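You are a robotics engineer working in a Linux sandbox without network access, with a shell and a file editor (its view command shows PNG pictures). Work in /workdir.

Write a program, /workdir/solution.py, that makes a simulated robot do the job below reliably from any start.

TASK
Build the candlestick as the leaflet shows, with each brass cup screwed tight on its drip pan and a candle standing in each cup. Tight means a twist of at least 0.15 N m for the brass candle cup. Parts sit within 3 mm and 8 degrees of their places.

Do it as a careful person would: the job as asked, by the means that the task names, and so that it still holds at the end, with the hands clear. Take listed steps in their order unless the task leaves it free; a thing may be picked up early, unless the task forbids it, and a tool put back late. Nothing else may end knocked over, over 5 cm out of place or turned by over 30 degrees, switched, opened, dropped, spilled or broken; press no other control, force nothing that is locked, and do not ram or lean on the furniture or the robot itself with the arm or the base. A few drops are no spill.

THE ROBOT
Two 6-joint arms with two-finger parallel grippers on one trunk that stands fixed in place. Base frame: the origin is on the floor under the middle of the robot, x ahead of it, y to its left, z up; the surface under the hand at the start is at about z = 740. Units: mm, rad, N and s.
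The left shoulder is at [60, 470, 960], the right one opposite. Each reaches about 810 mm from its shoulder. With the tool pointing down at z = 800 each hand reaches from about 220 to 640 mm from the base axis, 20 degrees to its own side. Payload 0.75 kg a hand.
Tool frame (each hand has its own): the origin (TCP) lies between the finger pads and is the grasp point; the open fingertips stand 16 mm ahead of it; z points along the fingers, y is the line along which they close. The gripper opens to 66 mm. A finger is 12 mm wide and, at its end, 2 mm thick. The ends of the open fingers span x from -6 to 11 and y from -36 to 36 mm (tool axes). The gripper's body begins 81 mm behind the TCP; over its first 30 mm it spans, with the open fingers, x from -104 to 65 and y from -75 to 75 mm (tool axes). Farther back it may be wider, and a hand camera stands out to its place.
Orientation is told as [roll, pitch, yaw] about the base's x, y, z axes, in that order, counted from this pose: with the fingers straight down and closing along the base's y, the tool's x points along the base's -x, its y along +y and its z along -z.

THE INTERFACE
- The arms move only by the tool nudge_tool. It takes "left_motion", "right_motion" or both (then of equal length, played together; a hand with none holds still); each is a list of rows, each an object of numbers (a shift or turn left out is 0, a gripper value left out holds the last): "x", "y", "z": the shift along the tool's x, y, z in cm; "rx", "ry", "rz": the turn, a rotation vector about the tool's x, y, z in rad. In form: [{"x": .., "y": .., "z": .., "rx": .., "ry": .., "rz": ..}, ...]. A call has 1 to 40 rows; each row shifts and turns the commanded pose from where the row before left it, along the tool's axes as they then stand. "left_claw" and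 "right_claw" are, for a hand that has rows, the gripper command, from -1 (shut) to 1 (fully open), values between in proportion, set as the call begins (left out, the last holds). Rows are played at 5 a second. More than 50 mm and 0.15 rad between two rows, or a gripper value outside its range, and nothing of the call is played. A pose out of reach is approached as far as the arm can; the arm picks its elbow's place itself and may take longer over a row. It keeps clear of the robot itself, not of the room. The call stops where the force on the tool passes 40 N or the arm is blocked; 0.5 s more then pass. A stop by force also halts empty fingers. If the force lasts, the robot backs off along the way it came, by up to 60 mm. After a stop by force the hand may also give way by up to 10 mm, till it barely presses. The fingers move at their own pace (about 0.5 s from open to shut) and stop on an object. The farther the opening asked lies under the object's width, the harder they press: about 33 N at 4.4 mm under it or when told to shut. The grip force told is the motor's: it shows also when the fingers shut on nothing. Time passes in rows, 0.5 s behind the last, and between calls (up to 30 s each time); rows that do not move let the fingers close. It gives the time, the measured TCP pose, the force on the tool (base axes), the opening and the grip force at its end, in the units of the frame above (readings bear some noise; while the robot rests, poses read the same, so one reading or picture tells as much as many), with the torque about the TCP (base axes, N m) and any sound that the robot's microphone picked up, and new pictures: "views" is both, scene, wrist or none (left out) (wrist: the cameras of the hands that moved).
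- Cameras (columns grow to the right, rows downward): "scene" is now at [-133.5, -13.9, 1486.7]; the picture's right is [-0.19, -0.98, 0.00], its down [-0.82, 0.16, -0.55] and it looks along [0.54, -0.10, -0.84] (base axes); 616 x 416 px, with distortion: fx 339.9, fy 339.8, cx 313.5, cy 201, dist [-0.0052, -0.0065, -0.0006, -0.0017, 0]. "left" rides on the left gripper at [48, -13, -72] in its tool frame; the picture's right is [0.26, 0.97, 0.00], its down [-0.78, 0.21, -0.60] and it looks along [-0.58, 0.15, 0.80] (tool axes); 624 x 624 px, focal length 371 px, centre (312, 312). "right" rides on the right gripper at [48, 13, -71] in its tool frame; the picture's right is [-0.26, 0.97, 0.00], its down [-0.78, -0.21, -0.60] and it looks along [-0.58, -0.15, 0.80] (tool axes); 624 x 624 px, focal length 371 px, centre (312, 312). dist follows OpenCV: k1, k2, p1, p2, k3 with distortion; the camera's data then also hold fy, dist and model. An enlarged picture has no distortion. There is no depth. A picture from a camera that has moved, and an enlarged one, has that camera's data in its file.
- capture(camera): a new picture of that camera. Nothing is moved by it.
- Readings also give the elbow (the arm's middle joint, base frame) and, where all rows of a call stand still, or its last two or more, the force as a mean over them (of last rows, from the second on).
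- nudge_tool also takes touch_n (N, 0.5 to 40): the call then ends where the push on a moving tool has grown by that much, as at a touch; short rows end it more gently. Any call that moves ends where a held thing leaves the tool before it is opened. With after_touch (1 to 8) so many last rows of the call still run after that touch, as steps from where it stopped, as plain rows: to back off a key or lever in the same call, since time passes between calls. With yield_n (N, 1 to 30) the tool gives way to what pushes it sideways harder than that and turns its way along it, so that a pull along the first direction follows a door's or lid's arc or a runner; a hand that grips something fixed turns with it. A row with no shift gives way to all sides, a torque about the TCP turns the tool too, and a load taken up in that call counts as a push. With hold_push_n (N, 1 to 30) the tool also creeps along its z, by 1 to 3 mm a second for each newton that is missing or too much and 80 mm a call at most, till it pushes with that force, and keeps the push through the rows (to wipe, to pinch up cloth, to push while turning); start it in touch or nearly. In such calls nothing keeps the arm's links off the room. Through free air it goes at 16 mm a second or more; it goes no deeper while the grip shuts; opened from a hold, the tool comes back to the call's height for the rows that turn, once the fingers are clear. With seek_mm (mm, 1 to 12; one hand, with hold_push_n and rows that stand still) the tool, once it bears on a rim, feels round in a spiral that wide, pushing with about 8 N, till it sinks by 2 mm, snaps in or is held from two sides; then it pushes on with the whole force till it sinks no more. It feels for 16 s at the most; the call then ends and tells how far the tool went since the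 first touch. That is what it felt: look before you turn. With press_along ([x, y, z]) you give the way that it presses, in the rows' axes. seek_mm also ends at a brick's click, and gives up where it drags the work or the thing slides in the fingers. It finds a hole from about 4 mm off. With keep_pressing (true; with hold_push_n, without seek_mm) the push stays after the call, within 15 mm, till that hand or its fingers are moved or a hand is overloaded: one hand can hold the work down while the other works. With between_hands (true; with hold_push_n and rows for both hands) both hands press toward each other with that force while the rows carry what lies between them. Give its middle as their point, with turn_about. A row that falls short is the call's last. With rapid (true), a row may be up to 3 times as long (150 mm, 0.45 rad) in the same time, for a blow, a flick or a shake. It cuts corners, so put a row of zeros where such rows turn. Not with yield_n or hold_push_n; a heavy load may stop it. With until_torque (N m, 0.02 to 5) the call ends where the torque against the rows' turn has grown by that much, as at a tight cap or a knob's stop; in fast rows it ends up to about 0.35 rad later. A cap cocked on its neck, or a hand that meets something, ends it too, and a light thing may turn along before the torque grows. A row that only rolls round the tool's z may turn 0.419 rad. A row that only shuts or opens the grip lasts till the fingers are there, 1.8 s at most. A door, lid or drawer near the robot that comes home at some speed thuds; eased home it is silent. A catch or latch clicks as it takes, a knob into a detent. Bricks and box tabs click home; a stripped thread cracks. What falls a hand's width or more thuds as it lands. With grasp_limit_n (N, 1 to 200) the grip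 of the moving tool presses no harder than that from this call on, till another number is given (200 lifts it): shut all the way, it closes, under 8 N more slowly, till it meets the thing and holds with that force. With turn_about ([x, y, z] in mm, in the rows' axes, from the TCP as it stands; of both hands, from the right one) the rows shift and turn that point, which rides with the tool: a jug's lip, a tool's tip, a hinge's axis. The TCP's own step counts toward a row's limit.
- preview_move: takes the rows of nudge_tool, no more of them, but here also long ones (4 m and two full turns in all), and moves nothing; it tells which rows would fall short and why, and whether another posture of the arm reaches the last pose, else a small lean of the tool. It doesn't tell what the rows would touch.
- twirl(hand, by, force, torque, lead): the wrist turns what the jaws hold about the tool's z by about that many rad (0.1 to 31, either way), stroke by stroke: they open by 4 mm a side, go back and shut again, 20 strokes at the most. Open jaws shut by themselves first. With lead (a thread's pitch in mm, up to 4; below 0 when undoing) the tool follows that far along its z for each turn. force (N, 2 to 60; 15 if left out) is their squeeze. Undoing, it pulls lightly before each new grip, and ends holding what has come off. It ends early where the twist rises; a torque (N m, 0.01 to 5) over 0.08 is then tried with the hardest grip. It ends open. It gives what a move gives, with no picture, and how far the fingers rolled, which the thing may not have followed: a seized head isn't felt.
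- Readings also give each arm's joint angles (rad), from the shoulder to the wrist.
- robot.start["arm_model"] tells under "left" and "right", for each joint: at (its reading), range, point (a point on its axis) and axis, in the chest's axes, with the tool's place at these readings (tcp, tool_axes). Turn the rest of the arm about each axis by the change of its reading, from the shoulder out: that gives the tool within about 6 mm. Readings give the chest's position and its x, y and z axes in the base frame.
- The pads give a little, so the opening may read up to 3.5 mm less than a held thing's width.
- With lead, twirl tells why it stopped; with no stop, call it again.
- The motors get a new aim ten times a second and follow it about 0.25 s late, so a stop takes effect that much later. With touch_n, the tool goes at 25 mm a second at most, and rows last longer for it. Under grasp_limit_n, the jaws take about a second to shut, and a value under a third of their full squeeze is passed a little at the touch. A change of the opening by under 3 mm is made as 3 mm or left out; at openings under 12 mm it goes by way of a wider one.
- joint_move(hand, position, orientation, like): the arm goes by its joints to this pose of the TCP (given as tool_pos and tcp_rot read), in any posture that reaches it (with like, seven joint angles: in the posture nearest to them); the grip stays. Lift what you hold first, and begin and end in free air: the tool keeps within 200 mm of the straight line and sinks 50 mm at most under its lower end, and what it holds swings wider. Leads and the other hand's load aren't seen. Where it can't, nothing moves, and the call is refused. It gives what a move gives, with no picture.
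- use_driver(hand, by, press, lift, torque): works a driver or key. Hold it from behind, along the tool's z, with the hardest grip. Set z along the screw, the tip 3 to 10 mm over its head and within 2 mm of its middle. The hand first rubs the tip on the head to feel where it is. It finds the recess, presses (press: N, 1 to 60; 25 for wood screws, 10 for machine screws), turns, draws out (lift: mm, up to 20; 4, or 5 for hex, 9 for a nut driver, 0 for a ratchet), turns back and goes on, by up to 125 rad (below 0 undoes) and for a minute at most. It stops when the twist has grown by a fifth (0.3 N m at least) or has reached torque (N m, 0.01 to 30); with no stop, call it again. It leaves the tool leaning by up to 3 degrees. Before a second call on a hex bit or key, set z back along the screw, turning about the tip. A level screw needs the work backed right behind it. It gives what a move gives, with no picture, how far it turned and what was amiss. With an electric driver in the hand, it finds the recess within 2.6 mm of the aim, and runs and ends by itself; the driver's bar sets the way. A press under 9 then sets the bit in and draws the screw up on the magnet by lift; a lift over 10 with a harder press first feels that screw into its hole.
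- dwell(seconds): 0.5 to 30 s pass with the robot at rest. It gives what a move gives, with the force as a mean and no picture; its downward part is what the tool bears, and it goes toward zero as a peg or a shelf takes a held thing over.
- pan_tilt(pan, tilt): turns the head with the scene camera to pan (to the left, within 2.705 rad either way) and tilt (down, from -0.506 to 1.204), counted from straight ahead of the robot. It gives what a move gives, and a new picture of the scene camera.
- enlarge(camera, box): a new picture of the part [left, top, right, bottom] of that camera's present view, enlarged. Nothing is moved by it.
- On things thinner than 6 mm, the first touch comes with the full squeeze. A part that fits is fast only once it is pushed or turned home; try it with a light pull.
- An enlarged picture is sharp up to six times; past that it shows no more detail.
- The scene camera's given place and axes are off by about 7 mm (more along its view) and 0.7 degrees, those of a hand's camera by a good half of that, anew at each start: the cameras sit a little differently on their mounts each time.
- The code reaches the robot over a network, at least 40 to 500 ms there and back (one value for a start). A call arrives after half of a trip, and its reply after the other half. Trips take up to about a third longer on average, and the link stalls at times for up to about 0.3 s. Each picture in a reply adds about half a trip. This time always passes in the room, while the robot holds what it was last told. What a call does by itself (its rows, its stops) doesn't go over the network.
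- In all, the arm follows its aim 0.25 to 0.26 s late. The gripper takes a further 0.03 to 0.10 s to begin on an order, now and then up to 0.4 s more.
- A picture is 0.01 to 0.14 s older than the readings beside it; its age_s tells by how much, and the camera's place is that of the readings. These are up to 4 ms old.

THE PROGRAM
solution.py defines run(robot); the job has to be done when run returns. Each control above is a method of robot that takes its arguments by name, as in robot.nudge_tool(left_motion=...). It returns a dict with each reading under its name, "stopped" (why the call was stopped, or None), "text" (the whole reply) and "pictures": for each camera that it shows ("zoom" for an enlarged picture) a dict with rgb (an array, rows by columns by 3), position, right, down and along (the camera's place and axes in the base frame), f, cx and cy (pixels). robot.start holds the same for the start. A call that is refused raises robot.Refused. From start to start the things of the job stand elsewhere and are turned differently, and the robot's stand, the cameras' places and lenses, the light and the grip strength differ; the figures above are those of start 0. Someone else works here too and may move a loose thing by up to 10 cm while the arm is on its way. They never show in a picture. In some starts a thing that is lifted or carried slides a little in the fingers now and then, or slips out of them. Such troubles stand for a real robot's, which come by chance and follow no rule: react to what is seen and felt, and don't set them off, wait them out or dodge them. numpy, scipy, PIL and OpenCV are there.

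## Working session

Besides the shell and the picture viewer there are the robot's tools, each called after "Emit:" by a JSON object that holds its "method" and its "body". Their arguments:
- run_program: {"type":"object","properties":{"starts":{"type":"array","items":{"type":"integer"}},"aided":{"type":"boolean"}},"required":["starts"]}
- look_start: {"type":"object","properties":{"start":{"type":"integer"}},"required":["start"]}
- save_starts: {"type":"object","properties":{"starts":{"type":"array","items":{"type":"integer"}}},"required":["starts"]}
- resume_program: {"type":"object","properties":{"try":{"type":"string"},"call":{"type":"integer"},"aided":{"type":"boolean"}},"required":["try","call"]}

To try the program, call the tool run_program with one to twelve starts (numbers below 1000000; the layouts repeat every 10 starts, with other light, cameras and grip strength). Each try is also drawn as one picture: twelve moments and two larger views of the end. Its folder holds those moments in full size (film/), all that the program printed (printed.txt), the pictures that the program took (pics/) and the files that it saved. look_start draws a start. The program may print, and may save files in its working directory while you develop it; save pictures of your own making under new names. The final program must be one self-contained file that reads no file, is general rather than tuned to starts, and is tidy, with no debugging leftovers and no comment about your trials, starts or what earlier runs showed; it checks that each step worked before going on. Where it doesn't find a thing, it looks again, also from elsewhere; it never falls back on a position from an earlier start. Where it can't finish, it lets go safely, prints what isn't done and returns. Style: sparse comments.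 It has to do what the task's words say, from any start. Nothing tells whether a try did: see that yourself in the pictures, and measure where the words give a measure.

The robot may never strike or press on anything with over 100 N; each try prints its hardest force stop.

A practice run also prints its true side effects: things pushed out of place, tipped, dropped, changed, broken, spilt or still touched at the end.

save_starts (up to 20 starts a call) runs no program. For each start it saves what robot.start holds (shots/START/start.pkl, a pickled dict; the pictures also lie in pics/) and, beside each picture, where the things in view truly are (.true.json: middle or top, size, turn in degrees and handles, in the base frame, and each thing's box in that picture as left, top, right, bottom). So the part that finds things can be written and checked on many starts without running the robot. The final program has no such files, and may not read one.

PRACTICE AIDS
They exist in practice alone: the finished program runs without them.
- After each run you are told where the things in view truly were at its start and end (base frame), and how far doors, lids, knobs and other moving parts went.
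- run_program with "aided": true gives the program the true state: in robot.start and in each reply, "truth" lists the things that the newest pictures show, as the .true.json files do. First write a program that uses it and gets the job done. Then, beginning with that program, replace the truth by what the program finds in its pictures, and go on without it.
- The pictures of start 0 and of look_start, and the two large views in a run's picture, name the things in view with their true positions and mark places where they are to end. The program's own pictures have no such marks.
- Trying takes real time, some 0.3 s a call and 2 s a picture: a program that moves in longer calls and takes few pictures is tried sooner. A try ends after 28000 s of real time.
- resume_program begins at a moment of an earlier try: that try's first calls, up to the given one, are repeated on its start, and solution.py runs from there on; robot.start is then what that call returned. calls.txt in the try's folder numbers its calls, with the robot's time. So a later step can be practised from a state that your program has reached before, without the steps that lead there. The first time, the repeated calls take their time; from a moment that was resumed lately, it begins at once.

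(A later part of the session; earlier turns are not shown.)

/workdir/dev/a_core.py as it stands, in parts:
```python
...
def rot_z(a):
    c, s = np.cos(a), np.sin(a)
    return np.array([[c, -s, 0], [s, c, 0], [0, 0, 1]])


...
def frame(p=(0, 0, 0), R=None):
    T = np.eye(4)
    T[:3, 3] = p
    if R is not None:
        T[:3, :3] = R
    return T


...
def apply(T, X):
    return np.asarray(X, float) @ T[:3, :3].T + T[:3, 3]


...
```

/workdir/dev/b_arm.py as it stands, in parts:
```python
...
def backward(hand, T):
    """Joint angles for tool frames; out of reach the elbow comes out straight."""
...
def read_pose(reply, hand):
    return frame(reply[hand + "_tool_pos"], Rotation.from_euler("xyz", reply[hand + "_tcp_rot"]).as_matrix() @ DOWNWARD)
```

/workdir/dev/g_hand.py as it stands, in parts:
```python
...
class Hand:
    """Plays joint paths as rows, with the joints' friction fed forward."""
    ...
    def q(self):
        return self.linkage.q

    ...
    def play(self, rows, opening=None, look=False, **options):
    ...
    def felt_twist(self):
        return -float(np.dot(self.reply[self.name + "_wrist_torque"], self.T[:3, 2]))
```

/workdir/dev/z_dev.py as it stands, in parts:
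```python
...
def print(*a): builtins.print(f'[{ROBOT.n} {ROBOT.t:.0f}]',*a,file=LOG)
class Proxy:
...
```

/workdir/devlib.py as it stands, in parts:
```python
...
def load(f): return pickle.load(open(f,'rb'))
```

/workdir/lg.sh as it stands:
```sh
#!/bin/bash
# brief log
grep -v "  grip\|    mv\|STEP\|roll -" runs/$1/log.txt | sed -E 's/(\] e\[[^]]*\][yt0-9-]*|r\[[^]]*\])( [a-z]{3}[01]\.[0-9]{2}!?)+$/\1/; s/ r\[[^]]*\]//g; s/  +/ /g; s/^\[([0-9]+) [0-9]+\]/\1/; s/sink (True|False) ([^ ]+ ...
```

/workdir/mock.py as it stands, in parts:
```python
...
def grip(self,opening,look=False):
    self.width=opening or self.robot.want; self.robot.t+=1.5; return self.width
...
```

```bash
cd /workdir; awk -F'[][ ]' '$2>=858 && $2<=1045' runs/021_start6/log.txt | cut -c1-200; tail -3 runs/021_start*/printed.txt
```

```text
[858 1566]   look l cup0.75/101 d[ 0.4 -1.   0.1] r[-0.  0. -0.] e[-2.4  7.8  0.2] can1.00 pan0.00! cup0.04! rac0.98 can1.00 cup0.00!
[858 1566] PICK right cup rest 0 [ 488.4 -211.8  757.3] open 43.5 tilt 0 q [ 0.5 -0.6  1.2 -0.   1.  -0.8]
[860 1573]   look r cup0.79/108 d[0.2 0.1 0.2] r[ 0. -0. -0.] rac0.85 cup0.65 cup0.00! can1.00 can0.00! pan0.00! cup0.00!
[867 1582]   sink True -1.0,-1.7,8.4 0.9,0.2,4.7 -1.4,1.0,-0.4 -0.2,-1.7,-1.6 -0.9,-0.1,-2.1 -0.4,-0.1,-2.2 Fz 3.9
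[868 1584]   grip 0 -> 26.5 32.9
[869 1585] SCREW [333.4 -60.9 867.5]
[870 1592]   look r cup0.94/103 d[0.1 0.1 1. ] r[0.1 0.  0.2] sho0.85!/11 d[ 0.2  0.3 -0.1] r[-0.1 -0.  -0.1] e[ 0.5  6.1 -0.1]y1 lon0.88 foo0.94! pan0.89 spa0.00! can0.98 bal0.00! pan0.93
[872 1595]   look r cup0.95/104 d[0.2 0.1 0.2] r[ 0.1 -0.1  0.1] sho0.00!/0 d[-0.1 -0.3 -0.2] r[-0.1 -0.   0. ] e[ 0.4  6.  -0.1]y1 lon0.86 foo0.86 pan0.99 pan0.87 spa0.82! bal0.00! can1.00!
[880 1605]   sink True 0.1,-0.2,11.6 0.6,0.2,8.5 0.3,-0.7,5.1 -0.0,-1.1,1.5 -0.8,0.4,0.9 0.3,0.5,-0.2 1.4,-0.8,-0.7 -1.5,-0.0,-1.6 -1.6,-0.1,-1.8 Fz 0.0
[884 1610]   sink True -1.6,-0.1,6.2 0.1,0.6,3.7 0.2,0.5,3.5 0.8,0.3,1.0 0.3,0.4,0.5 Fz 4.5
[885 1614]   roll 5.39 -> 2.69 M 0.06 
[885 1614]   look r cup0.92/99 d[0.1 0.1 0. ] r[ 0.1 -0.1  0.1] sho1.00! lon0.81! foo1.00 pan0.89 can0.00! cup0.81 cup0.00!
[885 1614]   height 3.3 lateral [-0.9 -0.6]
[886 1616]   grip 36 -> 36.7 0.0
[887 1620]   roll -5.4 -> -2.68 M -0.04 
[887 1620]   look r cup0.86/126 d[-0.2  0.2 -0.6] r[0.  0.1 0.6] sho0.95 lon0.88 foo0.96 pan0.94 pan0.95 spa0.78 bal0.00!
[892 1626]   sink True 2.5,1.5,10.6 0.3,1.1,9.6 0.4,-0.9,6.3 0.2,-0.2,2.7 0.0,-0.8,-0.8 Fz 3.6
[893 1628]   grip 0 -> 25.4 33.0
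[894 1631]   roll 5.38 -> 2.69 M 0.01 
[895 1633]   grip 36 -> 36.3 0.0
[896 1636]   roll -5.4 -> -2.68 M -0.01 
[896 1636]   look r cup0.89/127 d[-0.7  0.2 -1.7] r[ 0.6 -0.3 -0.1] sho1.00! lon0.84 foo0.96 pan0.95 pan0.93 spa0.90 bal0.00!
[896 1636]   sink True -1.2,-0.2,-2.0 Fz 2.0
[897 1638]   grip 0 -> 26.5 33.0
[898 1641]   roll 5.4 -> 2.68 M 0.06 
[899 1643]   grip 36 -> 36.7 0.0
[900 1646]   roll -5.4 -> -2.69 M -0.0 
[900 1646]   look r cup0.85/123 d[-1.   0.3 -1.3] r[ 0.4 -0.1 -0.5] sho1.00! lon0.84 foo0.96 pan0.96 pan0.95 spa0.90 bal0.00!
[900 1646]   sink True -0.3,-0.6,-2.1 Fz 1.7
[901 1648]   grip 0 -> 25.7 33.0
[902 1651]   roll 5.4 -> 2.69 M 0.02 
[903 1653]   grip 36 -> 35.5 0.1
[904 1656]   roll -5.4 -> -2.68 M -0.03 
[904 1656]   look r cup0.82/117 d[-0.3 -0.  -1.1] r[ 0.1  0.  -0.3] sho1.00! lon0.84 foo0.94 pan0.97 pan0.93 spa0.86 bal0.00!
[904 1656]   sink True 0.3,-0.2,-2.0 Fz 1.5
[905 1658]   grip 0 -> 26.5 33.1
[906 1661]   roll 5.4 -> 1.83 M -0.37 stopped in r
[907 1662]   roll 0.09 -> 1.87 M 0.33 
[908 1664]   grip 36 -> 35.9 0.1
[909 1665]   look r cup0.77/110 d[-5.6  1.1  0.3] r[-0.1  0.1 -3.8] sho0.00! lon1.00 foo1.00 pan0.90 can0.97 rac0.00! can0.92!
[910 1667]   seated (array([-0.2,  0.1, -0. ]), array([-0.1,  0.1, -0. ]))
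[910 1667] STEP cpu 88
[910 1667] PICK left cup rest 0 [438.6 195.8 757.2] open 43.5 tilt 0 q [-0.6 -0.7  1.4 -0.   0.8 -2.5]
[912 1675]   look l cup0.84/114 d[ 0.2 -0.1 -0.1] r[-0. -0. -0.] e[-2.4  7.7  0.2] can0.90
[916 1680]   sink True -0.1,0.6,8.8 0.1,0.9,3.9 -0.7,0.2,0.5 Fz 3.2
[917 1682]   grip 0 -> 26.5 33.2
[918 1683] SCREW [336.9 103.1 867.5]
[919 1685]   TEXT nudge_tool stopped in row 4 (left hand): the held thing left the tool; the commanded pose is now the measured one
[919 1685] Trying again: the left hand was stopped: stopped in row 4 (left hand): the held thing left the tool; the commanded pose is now the measured one.
[919 1685] STEP cpu 89
[919 1685] RECOVER left cup
[920 1686]   grip 0 -> 0.0 22.6
[920 1686] Trying again: the cup slipped out of the fingers.
[920 1686] STEP cpu 89
[920 1686] RECOVER left None
[927 1690]   adopt: unknown []
[927 1690] PICK right cup rest 0 [ 396.7 -213.1  757.2] open 43.5 tilt 0 q [ 0.7 -0.8  1.6 -0.   0.8  1.2]
[928 1696]   look r cup0.83/111 d[-0.  -0.   0.1] r[ 0.  0. -0.] rac1.00
[933 1702]   sink True -0.5,0.2,8.8 -0.7,0.1,5.5 -0.6,0.0,3.1 -0.7,-0.1,-0.6 Fz 3.2
[934 1704]   grip 0 -> 25.7 32.9
[935 1705] SCREW [213.8  33.1 818.7]
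[937 1718]   look r cup0.94/98 d[0.2 0.3 0.9] r[-0.1  0.1  0.2] lon0.82!/14 d[-0.1 -0.  -0.1] r[-0.2 -0.2 -0. ] e[-1.1  6.5 -0.4]y0 pan0.74
[939 1721]   look r cup0.99/104 d[0.1 0.1 0.2] r[0. 0. 0.] lon0.88/23 d[ 0.3  0.1 -0.3] r[0.1 0.1 0.2] e[-0.6  6.4 -0.2]y1 foo0.78 pan0.70
[944 1727]   sink True -0.8,0.1,10.2 0.8,0.0,6.4 0.9,-0.5,3.2 0.8,-0.6,-0.3 0.6,-0.8,-0.8 -0.2,-0.3,-1.4 Fz 2.7
[948 1732]   sink False -0.2,-0.2,7.0 0.2,-0.7,5.9 0.1,0.7,4.2 0.5,0.5,2.1 0.2,0.4,1.4 Fz 3.8
[949 1736]   roll 5.39 -> 2.68 M 0.01 
[949 1736]   look r cup0.92/97 d[0.1 0.  0.4] r[-0.1 -0.2  0. ] lon1.00! foo0.90 pan0.87 bal0.00! can0.97
[949 1736]   height 2.7 lateral [ 0.7 -0.7]
[950 1738]   grip 36 -> 35.9 0.0
[951 1742]   roll -5.39 -> -2.69 M -0.05 
[951 1742]   look r cup0.96/142 d[0.2 0.7 0.1] r[ 0.1 -0.2 -0.2] lon0.94 pan0.91
[957 1749]   sink True -0.1,-1.7,12.1 0.4,-0.1,10.8 0.7,0.3,8.8 0.6,0.5,6.1 0.0,-1.3,0.3 -0.4,-0.2,-0.1 Fz 0.8
[958 1751]   grip 0 -> 26.5 32.7
[959 1754]   roll 5.38 -> 2.69 M 0.03 
[960 1756]   grip 36 -> 36.3 0.1
[961 1759]   roll -5.39 -> -2.68 M -0.01 
[961 1759]   look r cup0.95/138 d[ 0.2  1.1 -0.5] r[ 0.  -0.2 -0.6] lon0.88 pan0.89
[961 1759]   sink True -0.8,-0.6,-1.3 Fz 1.2
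[962 1761]   grip 0 -> 25.7 32.9
[963 1764]   roll 5.39 -> 2.68 M 0.03 
[964 1766]   grip 36 -> 36.3 0.1
[965 1769]   roll -5.39 -> -2.68 M 0.0 
[965 1769]   look r cup0.94/137 d[-0.  -0.  -0.7] r[-0.1 -0.1 -0.1] lon0.88 pan0.89
[965 1769]   sink True -1.0,-0.7,-0.8 Fz -0.5
[966 1770]   grip 0 -> 26.5 33.3
[967 1774]   roll 5.39 -> 2.68 M 0.08 
[968 1776]   grip 36 -> 36.3 0.2
[969 1779]   roll -5.39 -> -2.69 M -0.03 
[969 1779]   look r cup0.91/126 d[ 0.1  0.1 -0.8] r[ 0.1 -0.1  0.2] lon0.86 pan0.89
[970 1780]   sink True -0.6,-2.0,-1.2 -0.4,-1.1,-1.0 Fz 0.1
[971 1782]   grip 0 -> 26.1 33.0
[972 1785]   roll 5.4 -> 1.5 M -0.27 stopped in r
[973 1786]   roll 0.09 -> 1.53 M 0.2 
[974 1787]   roll 0.09 -> 1.62 M 0.24 
[975 1789]   roll 0.09 -> 1.7 M 0.35 
[976 1790]   grip 36 -> 36.7 0.0
[977 1791]   look r cup0.89/128 d[-1.1  0.4 -0.1] r[ 0.2 -0.1 -0.2] lon0.00! sho0.95 pan0.91 foo0.76 pan0.75 spa0.88 pan0.81
[978 1793]   seated (array([ 0.2, -0. , -0. ]), array([-0.1,  0. , -0. ]))
[978 1793] STEP cpu 93
[978 1793] PICK right cup rest 0 [ 451.3 -102.5  757.3] open 43.5 tilt 0 q [ 0.8 -0.5  1.  -0.   1.1  0.8]
[979 1797]   look r cup0.78/110 d[-0.   0.   0.2] r[ 0. -0.  0.] rac1.00 can0.97 cup0.00! can0.97 can1.00
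[984 1803]   sink True 2.9,3.0,10.9 -0.3,-0.3,5.9 -1.3,-1.2,2.0 0.1,0.3,0.6 Fz 3.8
[985 1805]   grip 0 -> 26.5 32.9
[986 1806] SCREW [331.4  20.8 886.5]
[988 1816]   look r cup0.99/106 d[0.3 0.4 0.9] r[0.1 0.2 0. ] sho1.00/26 d[-0.6  0.2  0.4] r[0.  0.3 0.5] e[-1.1  6.6 -0.7]y0t2 lon0.74! foo0.85 pan0.98 cup0.95 pan0.88 pan0.98 spa0.00!
[990 1820]   look r cup0.96/105 d[0.1 0.1 0.2] r[0.1 0.  0. ] sho0.79/38 d[0.2 0.2 0.2] r[0.1 0.1 0.1] e[-1.1  6.7 -0.6]y0t2 lon0.00! foo0.96 pan0.96 pan0.92 cup0.79 pan0.90 spa0.00!
[995 1827]   sink True -2.3,-0.9,11.4 0.7,0.6,10.6 0.8,0.3,5.9 0.2,0.4,5.9 -0.5,-0.9,2.2 0.3,-0.0,-0.4 Fz 0.6
[998 1830]   sink False 0.3,-0.2,7.4 0.3,0.4,7.0 0.3,0.4,5.2 0.3,0.7,3.0 Fz 1.2
[999 1835]   roll 5.41 -> 2.69 M 0.04 
[999 1835]   look r cup0.95/102 d[ 0.  -0.2 -0.3] r[-1.3  0.   0. ] sho0.00! lon0.92 foo1.00 pan0.86 spa0.00! cup0.93 pan0.83
[999 1835]   height 4.9 lateral [-1.3  0.3]
[1000 1836]   grip 36 -> 36.3 0.1
[1001 1840]   roll -5.4 -> -2.69 M -0.06 
[1001 1840]   look r cup0.86/116 d[ 0.5  0.7 -0.3] r[-0.7 -0.   0.7] sho0.88 lon0.00! foo1.00 pan0.55! pan0.96 cup0.00! pan1.00
[1003 1843]   sink True -1.8,-3.0,2.0 0.8,0.1,1.7 -0.4,-0.8,-1.8 Fz 0.7
[1004 1844]   grip 0 -> 26.5 32.9
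[1005 1848]   roll 5.4 -> 2.69 M 0.05 
[1006 1849]   grip 36 -> 35.5 0.1
[1007 1852]   roll -5.39 -> -2.69 M 0.03 
[1007 1852]   look r cup0.89/131 d[ 0.3  0.4 -0.6] r[-0.1 -0.1  0.8] sho0.96 lon1.00! foo0.98 pan0.98 pan0.89 cup0.00! pan1.00
[1008 1854]   sink True -0.3,-0.5,1.4 -0.5,-0.7,0.8 Fz 0.7
[1009 1856]   grip 0 -> 26.5 32.5
[1010 1859]   roll 5.4 -> 2.68 M 0.03 
[1011 1860]   grip 36 -> 36.3 0.1
[1012 1864]   roll -5.4 -> -2.69 M -0.01 
[1012 1864]   look r cup0.90/133 d[ 0.2 -0.1 -0.6] r[-0.  -0.   0.1] sho0.86 lon0.92! foo1.00 pan0.99 pan0.87 cup0.00! pan1.00
[1014 1867]   sink True -0.9,-0.5,3.7 0.8,0.9,3.3 0.1,-0.4,-2.7 Fz 1.8
[1015 1868]   grip 0 -> 26.5 33.2
[1016 1872]   roll 5.39 -> 2.68 M 0.04 
[1017 1873]   grip 36 -> 36.7 0.1
[1018 1877]   roll -5.39 -> -2.69 M -0.02 
[1018 1877]   look r cup0.90/133 d[-0.   0.  -0.7] r[-0.1 -0.1 -0.1] sho0.96 lon1.00! foo1.00 pan0.96 pan0.88 cup0.00! pan1.00
[1018 1877]   sink True 0.0,0.5,-0.1 Fz 1.7
[1019 1879]   grip 0 -> 25.7 33.3
[1020 1883]   roll 5.4 -> 2.68 M 0.25 
[1021 1884]   roll 0.09 -> 2.77 M 0.21 
[1022 1885]   roll 0.09 -> 2.86 M 0.22 
[1023 1887]   grip 36 -> 36.3 0.0
[1024 1890]   roll -5.57 -> -2.68 M -0.02 
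[1024 1890]   look r cup0.89/130 d[ 0.2  0.1 -0.4] r[-0.9  0.  -0.2] sho0.93 lon1.00! foo1.00 pan0.98 pan0.91 cup0.00! pan1.00
[1024 1890]   sink True -0.7,-0.8,-0.1 Fz -3.5
[1025 1892]   grip 0 -> 26.1 32.8
[1026 1893]   roll 5.4 -> -2.53 M -0.33 stopped in r
[1027 1894]   roll 0.09 -> -2.5 M 0.2 
[1028 1895]   roll 0.09 -> -2.42 M 0.34 
[1029 1897]   grip 36 -> 35.9 0.1
[1030 1898]   look r cup0.82/122 d[-0.1 -0.1  0.2] r[-0.3  0.  -0.1] sho0.85 lon0.00! foo1.00 pan0.96 cup0.94 pan0.83 pan0.81
[1031 1900]   seated (array([0.1, 0.2, 0. ]), array([ 0.1, -0.1,  0. ]))
[1031 1900] STEP cpu 97
[1031 1900] PICK left cup rest 1 [448.9 198.5 753.3] open 43.5 tilt 40 q [-0.4 -0.2  0.7 -0.5  1.6 -0.7]
[1033 1910]   look l cup0.17!/13 d[ 0.1  0.  -0.1] r[-0. -0. -0.] e[ 0.9  9.5 -3.7] can1.00
[1033 1910] Trying again: the cup is not where it was.
[1033 1910] STEP cpu 97
[1033 1910] RECOVER left None
[1040 1914]   adopt: unknown []
[1040 1914] PICK left cup rest 1 [448.9 198.5 753.3] open 43.5 tilt 40 q [-0.4 -0.3  0.7 -0.5  1.6  2.4]
[1041 1922]   look l cup0.04!/6 d[ 0.1 -0.  -0. ] r[-0.  0.  0.] e[ 0.9  9.5 -3.7] can0.96 lon0.68 foo0.90 sho0.64 pan0.00! pan0.60! pan0.43!
[1041 1922] Trying again: the cup is not where it was.
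[1041 1922] STEP cpu 99
[1041 1922] RECOVER left Nonetail: option used in invalid context -- 3
```

```bash
cd /workdir; ls runs/021_start6 | grep -v "^[okc][0-9]" | head -20; sed -n '563,577p' runs/021_start6/calls.txt | cut -c1-420; ls runs/021_start6/pics | head -5; ls runs/021_start6/pics | wc -l; ls runs/021_start6/film
```

```text
calls.txt
film
film.png
log.txt
moves.txt
pics
printed.txt
s1040.jpg
s1040.pkl
s1048.jpg
s1048.pkl
s1054.jpg
s1054.pkl
s1060.jpg
s1060.pkl
s1066.jpg
s1066.pkl
s1072.jpg
s1072.pkl
s1078.jpg
563 1008.4 s nudge_tool
564 1009.6 s nudge_tool
565 1013.0 s nudge_tool
566 1014.6 s nudge_tool
567 1017.7 s nudge_tool
568 1018.9 s nudge_tool
569 1020.1 s nudge_tool
570 1021.3 s nudge_tool
571 1022.5 s nudge_tool
572 1023.8 s nudge_tool
573 1025.3 s nudge_tool
574 1026.7 s nudge_tool
575 1029.7 s nudge_tool
576 1031.1 s nudge_tool
577 1032.3 s nudge_tool
000_left.json
000_left.png
000_right.json
000_right.png
000_scene.json
582
00_0s.png
01_85s.png
02_121s.png
03_210s.png
04_339s.png
05_465s.png
06_713s.png
07_924s.png
08_1137s.png
09_1401s.png
10_1641s.png
11_1942s.png
```

```bash
cd /workdir; cat devlib.py build.py ck.py sub.py mk.sh; ls *.py | tr '\n' ' '; cat x3.py; df -h /workdir | tail -1; du -sh runs
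```

```text
import pickle, io
G={}
def lookup(name): return G[name]
def kind(i): return G['KINDS'][i]
class P(pickle.Pickler):
    def reducer_override(s,o):
        if isinstance(o,type) and G.get(o.__name__) is o and o.__name__ not in('Rotation','CubicSpline','cKDTree'): return lookup,(o.__name__,)
        if type(o).__name__=='Kind': return kind,(G['KINDS'].index(o),)
        if type(o).__name__=='Proxy': return lookup,('ROBOT',)
        return NotImplemented
def save(o,f):
    with open(f,'wb') as h: P(h).dump(o)
def load(f): return pickle.load(open(f,'rb'))
import glob,sys
opts=dict(RESUME=None,STEPS=99,VERBOSE=0,KEEP=1,TRUTH=1); extra=''
for a in sys.argv[1:]:
    if '=' in a: k,v=a.split('=',1); opts[k]=eval(v) if k!='RESUME' else (v.split(':')[0],int(v.split(':')[1]))
    elif a!='final': extra+=open(a).read()
s=''.join(open(f).read()+'\n' for f in sorted(glob.glob('/workdir/dev/[a-y]_*.py')) if 'c_old' not in f).rstrip('\n')+'\n'
if 'final' not in sys.argv: s+=''.join(f'{k}={v!r}\n' for k,v in opts.items())+open('/workdir/dev/z_dev.py').read()+extra
compile(s,'solution.py','exec'); open('/workdir/solution.py','w').write(s); print(len(s.split('\n')),'lines')
exec(open('/workdir/load.py').read())
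import devlib
devlib.G=globals(); ROBOT=None
np.set_printoptions(suppress=True,linewidth=200,precision=2)
def ck(run,n,c='c'): return devlib.load(f'/workdir/runs/{run}/{c}{n}.pkl')
def sub(p,*pairs):
    s=open(p).read()
    for a,b in pairs:
        assert a in s,(p,a)
        s=s.replace(a,b)
    open(p,'w').write(s)
def between(p,a,b):
    s=open(p).read(); i=s.index(a); return s[i:s.index(b,i)] if b else s[i:]
export OMP_NUM_THREADS=1 OPENBLAS_NUM_THREADS=1
(O=mock_a.png timeout 570 python3 mock.py $1 > mock_a.txt 2>&1 & O=mock_b.png timeout 570 python3 mock.py $2 > mock_b.txt 2>&1; wait); cat mock_a.txt mock_b.txt
build.py ck.py devlib.py fd.py fp.py gm.py gm2.py gv.py k1.py k2.py lag.py lf.py lf2.py load.py mock.py mont.py rack.py reh.py show.py solution.py st.py st2.py sub.py t1.py t2.py t3.py t4.py t5.py t6.py t7.py t8.py t9.py td.py tm.py tm2.py tm3.py tp.py why.py why2.py x1.py x2.py x3.py def main(job):
    h=job.hands[HI]; np.set_printoptions(precision=3)
    def cmd(u,n,rest=0):
        u0=backward(h.name,h.command); rows=[]
        for k in range(1,n+1): rows+=h.rows_to(forward(h.name,u0+(u-u0)*k/n))
        h.play(rows+[{'z':0.0}]*rest)
    U=lambda:backward(h.name,h.command); e1=np.eye(6)[1]
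    cmd(U()-.04*e1,2)
    for i in range(6): cmd(U()-.025*e1,3,3)
    q=h.q.copy(); q[1:5]=(-0.65,1.0,0,0.6); cmd(q-.04*e1,60,2)
    for how,(a,b,c) in (('harsh',(-.52,.8,.69)),('harsh',(-.411,.597,.783)),('gentle',(-.35,.6,.6)),('gentle',(-.305,.356,.909)),('gentle',(-.307,.584,.299)),('gentle',(-.212,.348,.436))):
        q=h.q.copy(); q[2:5]=(b,0,c); cmd(q-.02*e1,10); q[1]=a; cmd(q,6,1); q0=h.q.copy(); tr=[]
        for i in range(1 if how=='harsh' else 9):
            cmd(U()-(.12 if how=='harsh' else .014)*e1,2,how=='gentle'); tr.append(f"{1000*(h.q-q0)[1]:.0f}({1000*(U()-h.q)[1]:.0f},{h.reply['right_ft_force'][2]:.0f})")
        print(how,'q',q0[[1,2,4]],'tip',round(reach_of(h,h.T[:3,3])),'z',h.T[2,3].round(),' '.join(tr),(h.reply['stopped'] or '')[24:60])
    raise Enough()
/dev/vda        252G  5.3G   76G   7% /
3.1G	runs
```

```bash
cd /workdir; cat > x4.py <<'E'
def tr(hand):
    r=ROBOT.capture(camera='scene'); out=[]
    for t in r.get('truth',[]):
        if 'foot' in t['name'] or 'long' in t['name'] or 'short' in t['name']: out.append(f"{t['name'][:9]} {np.array(t['centre'])} y{t['yaw']} t{t['tilt']}")
    return ' | '.join(out)
def ax(h):
    return -float(np.dot(h.reply[h.name+'_wrist_torque'],read_pose(h.reply,h.name)[:3,2]))
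def run(robot):
    global ROBOT
    ROBOT=Proxy(robot); np.set_printoptions(precision=1)
    try:
        job,h,sought=devlib.load('/workdir/runs/021_start6/k565.pkl')
        axis=-h.flange.local[:3,3]
        print(tr(h)); h.grip(0); X0=apply(h.T,axis); print(tr(h))
        def show(full=False):
            print(f'q5 {h.q[5]:.2f} cmd {backward(h.name,h.command)[5]:.2f} M {ax(h):.2f} {h.felt_twist():.2f} w {h.width} d',apply(h.T,axis)-X0,'F',np.array(h.reply[h.name+'_ft_force']),tr(h) if full else '')
        Hand.roll.__globals__['print']
        def roll(a,n,rest):
            h.command=h.command@frame(R=rot_z(a)); h.play([{'rz':a/n}]*n+[{'z':0.0}]*rest)
        roll(1.5,5,2); show(); roll(1.5,5,2); show(True)
        for i in range(30):
            roll(0.1,1,2); show(ax(h)>0.12 and i%2)
            if ax(h)>0.3 or h.reply['stopped']: break
        h.grip(36); show(True); h.grip(0); show()
        for i in range(8):
            roll(-0.05,1,2); show()
        h.grip(36); show(True)
    except BaseException: print(traceback.format_exc()[-1200:])
E
python3 build.py RESUME=021_start6:565 x4.py
```

```text
2355 lines
```

Emit:
{"method": "resume_program", "body": {"try": "021_start6", "call": 565, "aided": true}}

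```text
start 6: the program ran to its end; ended at 1049 s after 34 calls; force stops 0; side effects: none; picture: runs/026_start6/film.png
truly, at the start (base frame, mm): candlestick foot middle [513.0, 58.0, 819.0], turned -8.0 degrees; iron ball middle [389.0, -83.0, 760.0], turned -83.0 degrees; long candle arm middle [344.0, 152.0, 769.0], turned -89.0 degrees; brass spacer middle [284.0, -216.0, 757.0], turned -99.0 degrees; short candle arm middle [569.0, 194.0, 767.0], turned -161.0 degrees; drip pan middle [556.0, 456.0, 745.0], turned -173.0 degrees; beeswax candle middle [421.0, 253.0, 779.0], turned -108.0 degrees; drip pan middle [557.0, 329.0, 745.0], turned 64.0 degrees; beeswax candle middle [517.0, -75.0, 779.0], turned -142.0 degrees; drip pan middle [292.0, 337.0, 745.0], turned -94.0 degrees; beeswax candle middle [653.0, -142.0, 779.0], turned -84.0 degrees; drip pan middle [650.0, 330.0, 745.0], turned -106.0 degrees; beeswax candle middle [713.0, -192.0, 779.0], turned 12.0 degrees; drip pan middle [459.0, 333.0, 745.0], turned -131.0 degrees; beeswax candle middle [293.0, -166.0, 779.0], turned -11.0 degrees; brass candle cup middle [398.0, 101.0, 753.0], turned 169.0 degrees
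truly, at the end (base frame, mm): candlestick foot middle [314.0, 20.0, 819.0], turned -34.0 degrees; iron ball middle [314.0, 19.0, 782.0], turned 56.0 degrees; long candle arm middle [314.0, 19.0, 800.0], turned 57.0 degrees; brass spacer middle [314.0, 19.0, 835.0], turned -125.0 degrees; short candle arm middle [314.0, 20.0, 857.0], turned 146.0 degrees; drip pan middle [251.0, -80.0, 823.0], turned 27.0 degrees; beeswax candle middle [421.0, 253.0, 779.0], turned -108.0 degrees; drip pan middle [378.0, 119.0, 820.0], turned -87.0 degrees; beeswax candle middle [517.0, -75.0, 779.0], turned -142.0 degrees; drip pan middle [381.0, -27.0, 870.0], turned 53.0 degrees; beeswax candle middle [653.0, -142.0, 779.0], turned -84.0 degrees; drip pan middle [245.0, 66.0, 870.0], turned -74.0 degrees; beeswax candle middle [713.0, -192.0, 779.0], turned 12.0 degrees; drip pan middle [313.0, 20.0, 890.0], turned -17.0 degrees; beeswax candle middle [293.0, -166.0, 779.0], turned -11.0 degrees; brass candle cup middle [435.0, 196.0, 757.0], turned 148.0 degrees
```

```bash
cd /workdir; cut -c1-260 runs/026_start6/log.txt | sed -E 's/  +/ /g'
```

```text
[566 1013] candlesti [314. 20. 819.] y-34.0 t0 | long cand [313. 20. 800.] y57.0 t0 | short can [313. 20. 857.] y146.0 t0
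[567 1015] grip 0 -> 26.1 33.1
[568 1015] candlesti [314. 20. 819.] y-34.0 t0 | long cand [314. 20. 800.] y57.0 t0 | short can [314. 20. 857.] y146.0 t0
[569 1017] q5 -1.20 cmd -1.20 M 0.03 0.03 w 26.1 d [ 0. -0.2 -0.2] F [0. 0.2 1.4] 
[571 1019] q5 0.30 cmd 0.30 M 0.07 0.09 w 26.1 d [-0.3 0.8 -0.1] F [-3. 2.8 -1. ] candlesti [314. 20. 819.] y-34.0 t0 | long cand [314. 20. 800.] y57.0 t0 | short can [313. 20. 857.] y146.0 t0
[572 1020] q5 0.40 cmd 0.40 M 0.03 0.03 w 26.1 d [-0.3 0.8 -0.2] F [ 2.2 -1.5 0.8] 
[573 1022] q5 0.50 cmd 0.50 M 0.05 0.04 w 26.1 d [-0. 0.8 -0.4] F [ 1.9 -1.5 1. ] 
[574 1023] q5 0.60 cmd 0.60 M 0.06 0.06 w 26.1 d [-0.1 0.8 -0.3] F [ 1.7 -1.8 1.3] 
[575 1024] q5 0.70 cmd 0.70 M 0.04 0.05 w 26.1 d [ 0.5 0.7 -0.5] F [-3.6 3.7 -0.6] 
[576 1025] q5 0.80 cmd 0.80 M 0.08 0.09 w 26.1 d [-0.1 1.2 -0.5] F [-5.2 5. -0.5] 
[577 1027] q5 0.90 cmd 0.90 M 0.10 0.10 w 26.1 d [ 0.8 0.8 -0.5] F [0.9 0.7 0.2] 
[578 1028] q5 1.00 cmd 1.00 M 0.12 0.13 w 26.1 d [ 0.6 1.1 -0.5] F [-3.6 2.4 1.4] 
[580 1029] q5 1.09 cmd 1.10 M 0.13 0.13 w 25.7 d [ 0.7 1.2 -0.5] F [ 0.4 -0.7 0.9] candlesti [314. 20. 819.] y-34.0 t0 | long cand [314. 20. 800.] y57.0 t0 | short can [313. 20. 857.] y146.0 t0
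[581 1030] q5 1.19 cmd 1.20 M 0.07 0.07 w 25.7 d [ 1.1 1.6 -0.5] F [ 4.5 -2.9 1.4] 
[583 1032] q5 1.29 cmd 1.30 M 0.19 0.20 w 25.7 d [ 1.5 1.9 -0.6] F [-0.1 1.4 0.2] candlesti [314. 20. 819.] y-34.0 t0 | long cand [313. 20. 800.] y57.0 t1 | short can [314. 20. 857.] y146.0 t1
[584 1033] q5 1.38 cmd 1.40 M 0.27 0.28 w 25.7 d [ 1.9 2.2 -0.7] F [0.6 1.3 0.5] 
[586 1034] q5 1.49 cmd 1.50 M 0.30 0.31 w 25.7 d [ 2.2 2.2 -0.6] F [1.8 0.1 1.1] candlesti [314. 20. 819.] y-34.0 t0 | long cand [313. 20. 800.] y57.0 t1 | short can [314. 20. 857.] y146.0 t1
[587 1036] grip 36 -> 35.9 0.0
[588 1036] q5 1.51 cmd 1.50 M 0.01 0.02 w 35.9 d [ 0.2 1.9 -0.3] F [-3.1 4.2 -0.8] candlesti [314. 20. 819.] y-34.0 t0 | long cand [313. 20. 800.] y57.0 t0 | short can [313. 20. 857.] y146.0 t0
[589 1037] grip 0 -> 26.1 32.9
[589 1037] q5 1.50 cmd 1.50 M -0.02 -0.03 w 26.1 d [ 0.7 1.5 -0.9] F [ 3.2 -2.7 2.1] 
[590 1039] q5 1.47 cmd 1.45 M -0.16 -0.16 w 25.7 d [ 0.7 1.4 -1. ] F [ 2. -2.2 1.9] 
[591 1040] q5 1.42 cmd 1.40 M -0.23 -0.23 w 25.7 d [ 0.5 1.4 -1.2] F [ 1.5 -1.6 2.9] 
[592 1041] q5 1.38 cmd 1.35 M -0.22 -0.22 w 25.7 d [ 0.2 1.4 -1.3] F [ 1.8 -0.6 2.6] 
[593 1042] q5 1.33 cmd 1.30 M -0.34 -0.33 w 25.7 d [ 0.3 1.7 -1.4] F [-1.5 2.2 1.3] 
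[594 1044] q5 1.28 cmd 1.25 M -0.29 -0.29 w 25.7 d [-0. 1.6 -1.8] F [ 1.3 -1.6 1.5] 
[595 1045] q5 1.22 cmd 1.20 M -0.19 -0.19 w 25.7 d [-0. 1.6 -1.8] F [-2.7 3.5 1.3] 
[596 1046] q5 1.17 cmd 1.15 M -0.15 -0.14 w 25.7 d [-0. 1.6 -1.8] F [-2.5 4.2 0. ] 
[597 1047] q5 1.12 cmd 1.10 M -0.13 -0.13 w 25.7 d [-0. 1.5 -1.8] F [-2.2 3.4 1.3] 
[598 1048] grip 36 -> 35.9 0.0
[599 1048] q5 1.12 cmd 1.10 M -0.03 -0.03 w 35.9 d [-0.4 1.1 -1.8] F [-4. 3.8 0.3] candlesti [314. 20. 819.] y-34.0 t0 | long cand [314. 19. 800.] y57.0 t1 | short can [314. 20. 857.] y146.0 t1
```

```bash
cd /workdir; for s in 3 6 8 9; do echo == $s; grep -c PICK runs/021_start$s/log.txt; grep "Trying again\|Stopping" runs/021_start$s/log.txt | cut -c1-150 | awk '{k=$0; sub(/^\[[0-9 ]*\] /,"",k); if(k!=p)print; p=k}' | head -24; done
```

```text
== 3
13
[186 445] Trying again: the right hand was stopped: stopped in row 3 (right hand): the force on the tool passed its limit at 40 N (the readings are fr
[188 448] Trying again: the right hand was stopped: stopped in row 5 (right hand): the force on the tool passed its limit at 40 N (the readings are fr
[215 497] Trying again: the right hand was stopped: stopped in row 4 (right hand): the force on the tool passed its limit at 40 N (the readings are fr
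[218 501] Trying again: the right hand was stopped: stopped in row 3 (right hand): the force on the tool passed its limit at 40 N (the readings are fr
[220 505] Trying again: the right hand was stopped: stopped in row 5 (right hand): the force on the tool passed its limit at 40 N (the readings are fr
[222 509] Trying again: the right hand was stopped: stopped in row 5 (right hand): the arm was blocked; the commanded pose is now the measured one.
[224 513] Stopping: the right hand was stopped: stopped in row 5 (right hand): the arm was blocked; the commanded pose is now the measured one
== 6
32
[231 454] Trying again: the ball would not go on.
[582 1039] Trying again: the cup came off its stud.
[585 1051] Trying again: the cup is not on the candlestick.
[613 1104] Trying again: the candlestick is not where it was.
[833 1514] Trying again: the cup would not go on its stud.
[849 1548] Trying again: a move is beyond the left hand's reach.
[919 1685] Trying again: the left hand was stopped: stopped in row 4 (left hand): the held thing left the tool; the commanded pose is now the measured
[920 1686] Trying again: the cup slipped out of the fingers.
[1033 1910] Trying again: the cup is not where it was.
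[1048 1928] Trying again: no way is found to go on.
[1090 1928] Stopping: no way is found to go on
== 8
130
[52 139] Trying again: the pan did not stay where it was put.
[96 207] Trying again: the cup is not where it was.
== 9
10
[198 454] Trying again: the left hand was stopped: stopped in row 4 (left hand): the arm was blocked; the commanded pose is now the measured one.
[201 458] Trying again: the left hand was stopped: stopped in row 3 (left hand): the force on the tool passed its limit at 40 N (the readings are from
[204 462] Trying again: the left hand was stopped: stopped in row 2 (left hand): the force on the tool passed its limit at 40 N (the readings are from
[206 465] Trying again: the left hand was stopped: stopped in row 3 (left hand): the force on the tool passed its limit at 40 N (the readings are from
[208 468] Trying again: the left hand was stopped: stopped in row 4 (left hand): the force on the tool passed its limit at 40 N (the readings are from
[210 471] Trying again: the left hand was stopped: stopped in row 3 (left hand): the force on the tool passed its limit at 40 N (the readings are from
[212 474] Trying again: the left hand was stopped: stopped in row 4 (left hand): the force on the tool passed its limit at 40 N (the readings are from
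[218 483] Trying again: the left hand was stopped: stopped in row 5 (left hand): the arm was blocked; the commanded pose is now the measured one.
[218 483] Stopping: the left hand was stopped: stopped in row 5 (left hand): the arm was blocked; the commanded pose is now the measured one
```

```bash
cd /workdir; ./lg.sh 021_start8 150 | grep -v "sink\|look" | head -120
```

```text
9 adopt: unknown ['leaflet']
10 fingers True [ 0.8 -6.8 87.6]
11 fingers True [ 0.8 -6.8 87.7]
12 fingers True [ 0.8 -6.9 87.7]
12 bias [ 1.4 -0. 3.2 18.1 -21.9 -45.5] [-1.2 1.2 0.9] flange [ 2.7 -0.4 -0.3]
14 fingers True [-3.8 -6.6 89.5]
15 fingers True [-3.8 -6.6 89.6]
16 fingers True [-3.8 -6.6 89.6]
16 bias [ 16.4 1.3 -0.3 -51.5 -0.2 -2.2] [2. 2.6 0.3] flange [ 3.5 0. -0. ]
16 rehearse [330. -75.] -91 222.0 cpu 21
16 rehearse [315. -50.] -61 221.0 cpu 23
16 rehearse [315. -50.] 59 217.0 cpu 25
16 rehearse [345. -25.] -31 210.0 cpu 27
16 rehearse [330. 0.] 59 inf cpu 28
16 rehearse [360. -50.] 59 218.0 cpu 30
16 SITE [345. -25.] -31
16 PICK left long arm rest 0 [299. -77.2 768.5] open 42.8 tilt 10 q [-1.1 -0.4 0.8 -0.1 1.1 -2.7]
27 DOWN [379. 92. 769.6] rest 0
38 PICK left pan rest 0 [412. 30.3 745.4] open 66 tilt 0 q [-0.9 -0.4 0.7 -0. 1.2 0.7]
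46 DOWN [559. 326. 740.] rest 0
52 Trying again: the pan did not stay where it was put.
52 RECOVER left None
59 adopt: unknown []
59 PICK right cup rest 1 [ 327.9 -282.9 753.3] open 43.5 tilt 0 q [ 0.6 -1. 2. 0.1 0.5 2.4]
68 DOWN [ 415. -412.8 753.3] rest 1
76 PICK right cup rest 1 [ 365.2 -135. 753.3] open 43.5 tilt 0 q [ 0.8 -0.7 1.4 0.1 0.8 1.1]
85 DOWN [ 307. -141.2 753.3] rest 1
93 TEXT nudge_tool stops so far: 1, the hardest at 40 N | stopped in row 1 (right hand): the force on the tool passed its limit at 40 N (the readings 
94 TEXT nudge_tool stops so far: 1, the hardest at 40 N
94 PICK left cup rest 1 [ 305.9 -123.6 753.3] open 43.5 tilt 46 q [-1.1 -0.4 1.1 -1.2 0.4 1.6]
95 TEXT nudge_tool stops so far: 1, the hardest at 40 N
96 TEXT nudge_tool stops so far: 1, the hardest at 40 N
96 Trying again: the cup is not where it was.
96 RECOVER left None
97 TEXT nudge_tool stops so far: 1, the hardest at 40 N
103 adopt: unknown []
103 PICK left cup rest 1 [ 305.7 -123.5 753.3] open 43.5 tilt 40 q [-1. -0.4 1. -0.9 0.5 -1.8]
104 TEXT nudge_tool stops so far: 1, the hardest at 40 N
105 TEXT nudge_tool stops so far: 1, the hardest at 40 N
106 TEXT nudge_tool stops so far: 1, the hardest at 40 N
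107 TEXT nudge_tool stops so far: 1, the hardest at 40 N
108 TEXT nudge_tool stops so far: 1, the hardest at 40 N
109 TEXT nudge_tool stops so far: 1, the hardest at 40 N
110 TEXT nudge_tool stops so far: 1, the hardest at 40 N
111 TEXT nudge_tool stops so far: 1, the hardest at 40 N
112 TEXT nudge_tool stops so far: 1, the hardest at 40 N
112 DOWN [577. 290. 740.] rest 0
113 TEXT nudge_tool stops so far: 1, the hardest at 40 N
114 TEXT nudge_tool stops so far: 1, the hardest at 40 N
115 TEXT nudge_tool stops so far: 1, the hardest at 40 N
116 TEXT nudge_tool stops so far: 1, the hardest at 40 N
117 TEXT nudge_tool stops so far: 1, the hardest at 40 N
118 TEXT nudge_tool stops so far: 1, the hardest at 40 N
119 TEXT nudge_tool stops so far: 1, the hardest at 40 N
120 TEXT nudge_tool stops so far: 1, the hardest at 40 N
120 PICK right cup rest 1 [ 419.2 -429.3 753.3] open 43.5 tilt 46 q [-0.3 -0.7 1.8 1. 1. -2.6]
121 TEXT nudge_tool stops so far: 1, the hardest at 40 N
122 TEXT nudge_tool stops so far: 1, the hardest at 40 N
123 TEXT nudge_tool stops so far: 1, the hardest at 40 N
124 TEXT nudge_tool stops so far: 1, the hardest at 40 N
125 TEXT nudge_tool stops so far: 1, the hardest at 40 N
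126 TEXT nudge_tool stops so far: 1, the hardest at 40 N
127 TEXT nudge_tool stops so far: 1, the hardest at 40 N
128 TEXT nudge_tool stops so far: 1, the hardest at 40 N
129 TEXT nudge_tool stops so far: 1, the hardest at 40 N
129 DOWN [ 433. -430. 740.] rest 0
130 TEXT nudge_tool stops so far: 1, the hardest at 40 N
131 TEXT nudge_tool stops so far: 1, the hardest at 40 N
132 TEXT nudge_tool stops so far: 1, the hardest at 40 N
133 TEXT nudge_tool stops so far: 1, the hardest at 40 N
134 TEXT nudge_tool stops so far: 1, the hardest at 40 N
135 TEXT nudge_tool stops so far: 1, the hardest at 40 N
136 TEXT nudge_tool stops so far: 1, the hardest at 40 N
137 TEXT nudge_tool stops so far: 1, the hardest at 40 N
137 PICK right cup rest 1 [ 503.8 -244.3 753.3] open 43.5 tilt 0 q [ 0.5 -0.6 1.2 0.1 1. -0.7]
138 TEXT nudge_tool stops so far: 1, the hardest at 40 N
139 TEXT nudge_tool stops so far: 1, the hardest at 40 N
140 TEXT nudge_tool stops so far: 1, the hardest at 40 N
141 TEXT nudge_tool stops so far: 1, the hardest at 40 N
142 TEXT nudge_tool stops so far: 1, the hardest at 40 N
143 TEXT nudge_tool stops so far: 1, the hardest at 40 N
144 TEXT nudge_tool stops so far: 1, the hardest at 40 N
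145 TEXT nudge_tool stops so far: 1, the hardest at 40 N
145 DOWN [ 325. -141.2 753.3] rest 1
146 TEXT nudge_tool stops so far: 1, the hardest at 40 N
147 TEXT nudge_tool stops so far: 1, the hardest at 40 N
148 TEXT nudge_tool stops so far: 1, the hardest at 40 N
149 TEXT nudge_tool stops so far: 1, the hardest at 40 N
150 TEXT nudge_tool stops so far: 1, the hardest at 40 N
151 TEXT nudge_tool stops so far: 1, the hardest at 40 N
152 TEXT nudge_tool stops so far: 1, the hardest at 40 N
153 TEXT nudge_tool stops so far: 1, the hardest at 40 N
154 TEXT nudge_tool stops so far: 1, the hardest at 40 N
154 PICK right cup rest 1 [ 329.1 -120.5 753.3] open 43.5 tilt 46 q [ 1.1 -0.2 0.7 -0.3 1.8 2.7]
155 TEXT nudge_tool stops so far: 1, the hardest at 40 N
156 TEXT nudge_tool stops so far: 1, the hardest at 40 N
157 TEXT nudge_tool stops so far: 1, the hardest at 40 N
158 TEXT nudge_tool stops so far: 1, the hardest at 40 N
159 TEXT nudge_tool stops so far: 1, the hardest at 40 N
160 TEXT nudge_tool stops so far: 1, the hardest at 40 N
160 DOWN [ 325. -214. 740.] rest 0
161 TEXT nudge_tool stops so far: 1, the hardest at 40 N
162 TEXT nudge_tool stops so far: 1, the hardest at 40 N
163 TEXT nudge_tool stops so far: 1, the hardest at 40 N
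164 TEXT nudge_tool stops so far: 1, the hardest at 40 N
165 TEXT nudge_tool stops so far: 1, the hardest at 40 N
166 TEXT nudge_tool stops so far: 1, the hardest at 40 N
167 TEXT nudge_tool stops so far: 1, the hardest at 40 N
168 TEXT nudge_tool stops so far: 1, the hardest at 40 N
169 TEXT nudge_tool stops so far: 1, the hardest at 40 N
169 PICK right cup rest 1 [ 620.6 -144.4 753.3] open 46.4 tilt 30 q [ 0.6 -0.4 0.9 -0.2 0.6 -2.6]
170 TEXT nudge_tool stops so far: 1, the hardest at 40 N
171 TEXT nudge_tool stops so far: 1, the hardest at 40 N
172 TEXT nudge_tool stops so far: 1, the hardest at 40 N
173 TEXT nudge_tool stops so far: 1, the hardest at 40 N
174 TEXT nudge_tool stops so far: 1, the hardest at 40 N
175 TEXT nudge_tool stops so far: 1, the hardest at 40 N
176 TEXT nudge_tool stops so far: 1, the hardest at 40 N
177 TEXT nudge_tool stops so far: 1, the hardest at 40 N
178 TEXT nudge_tool stops so far: 1, the hardest at 40 N
```

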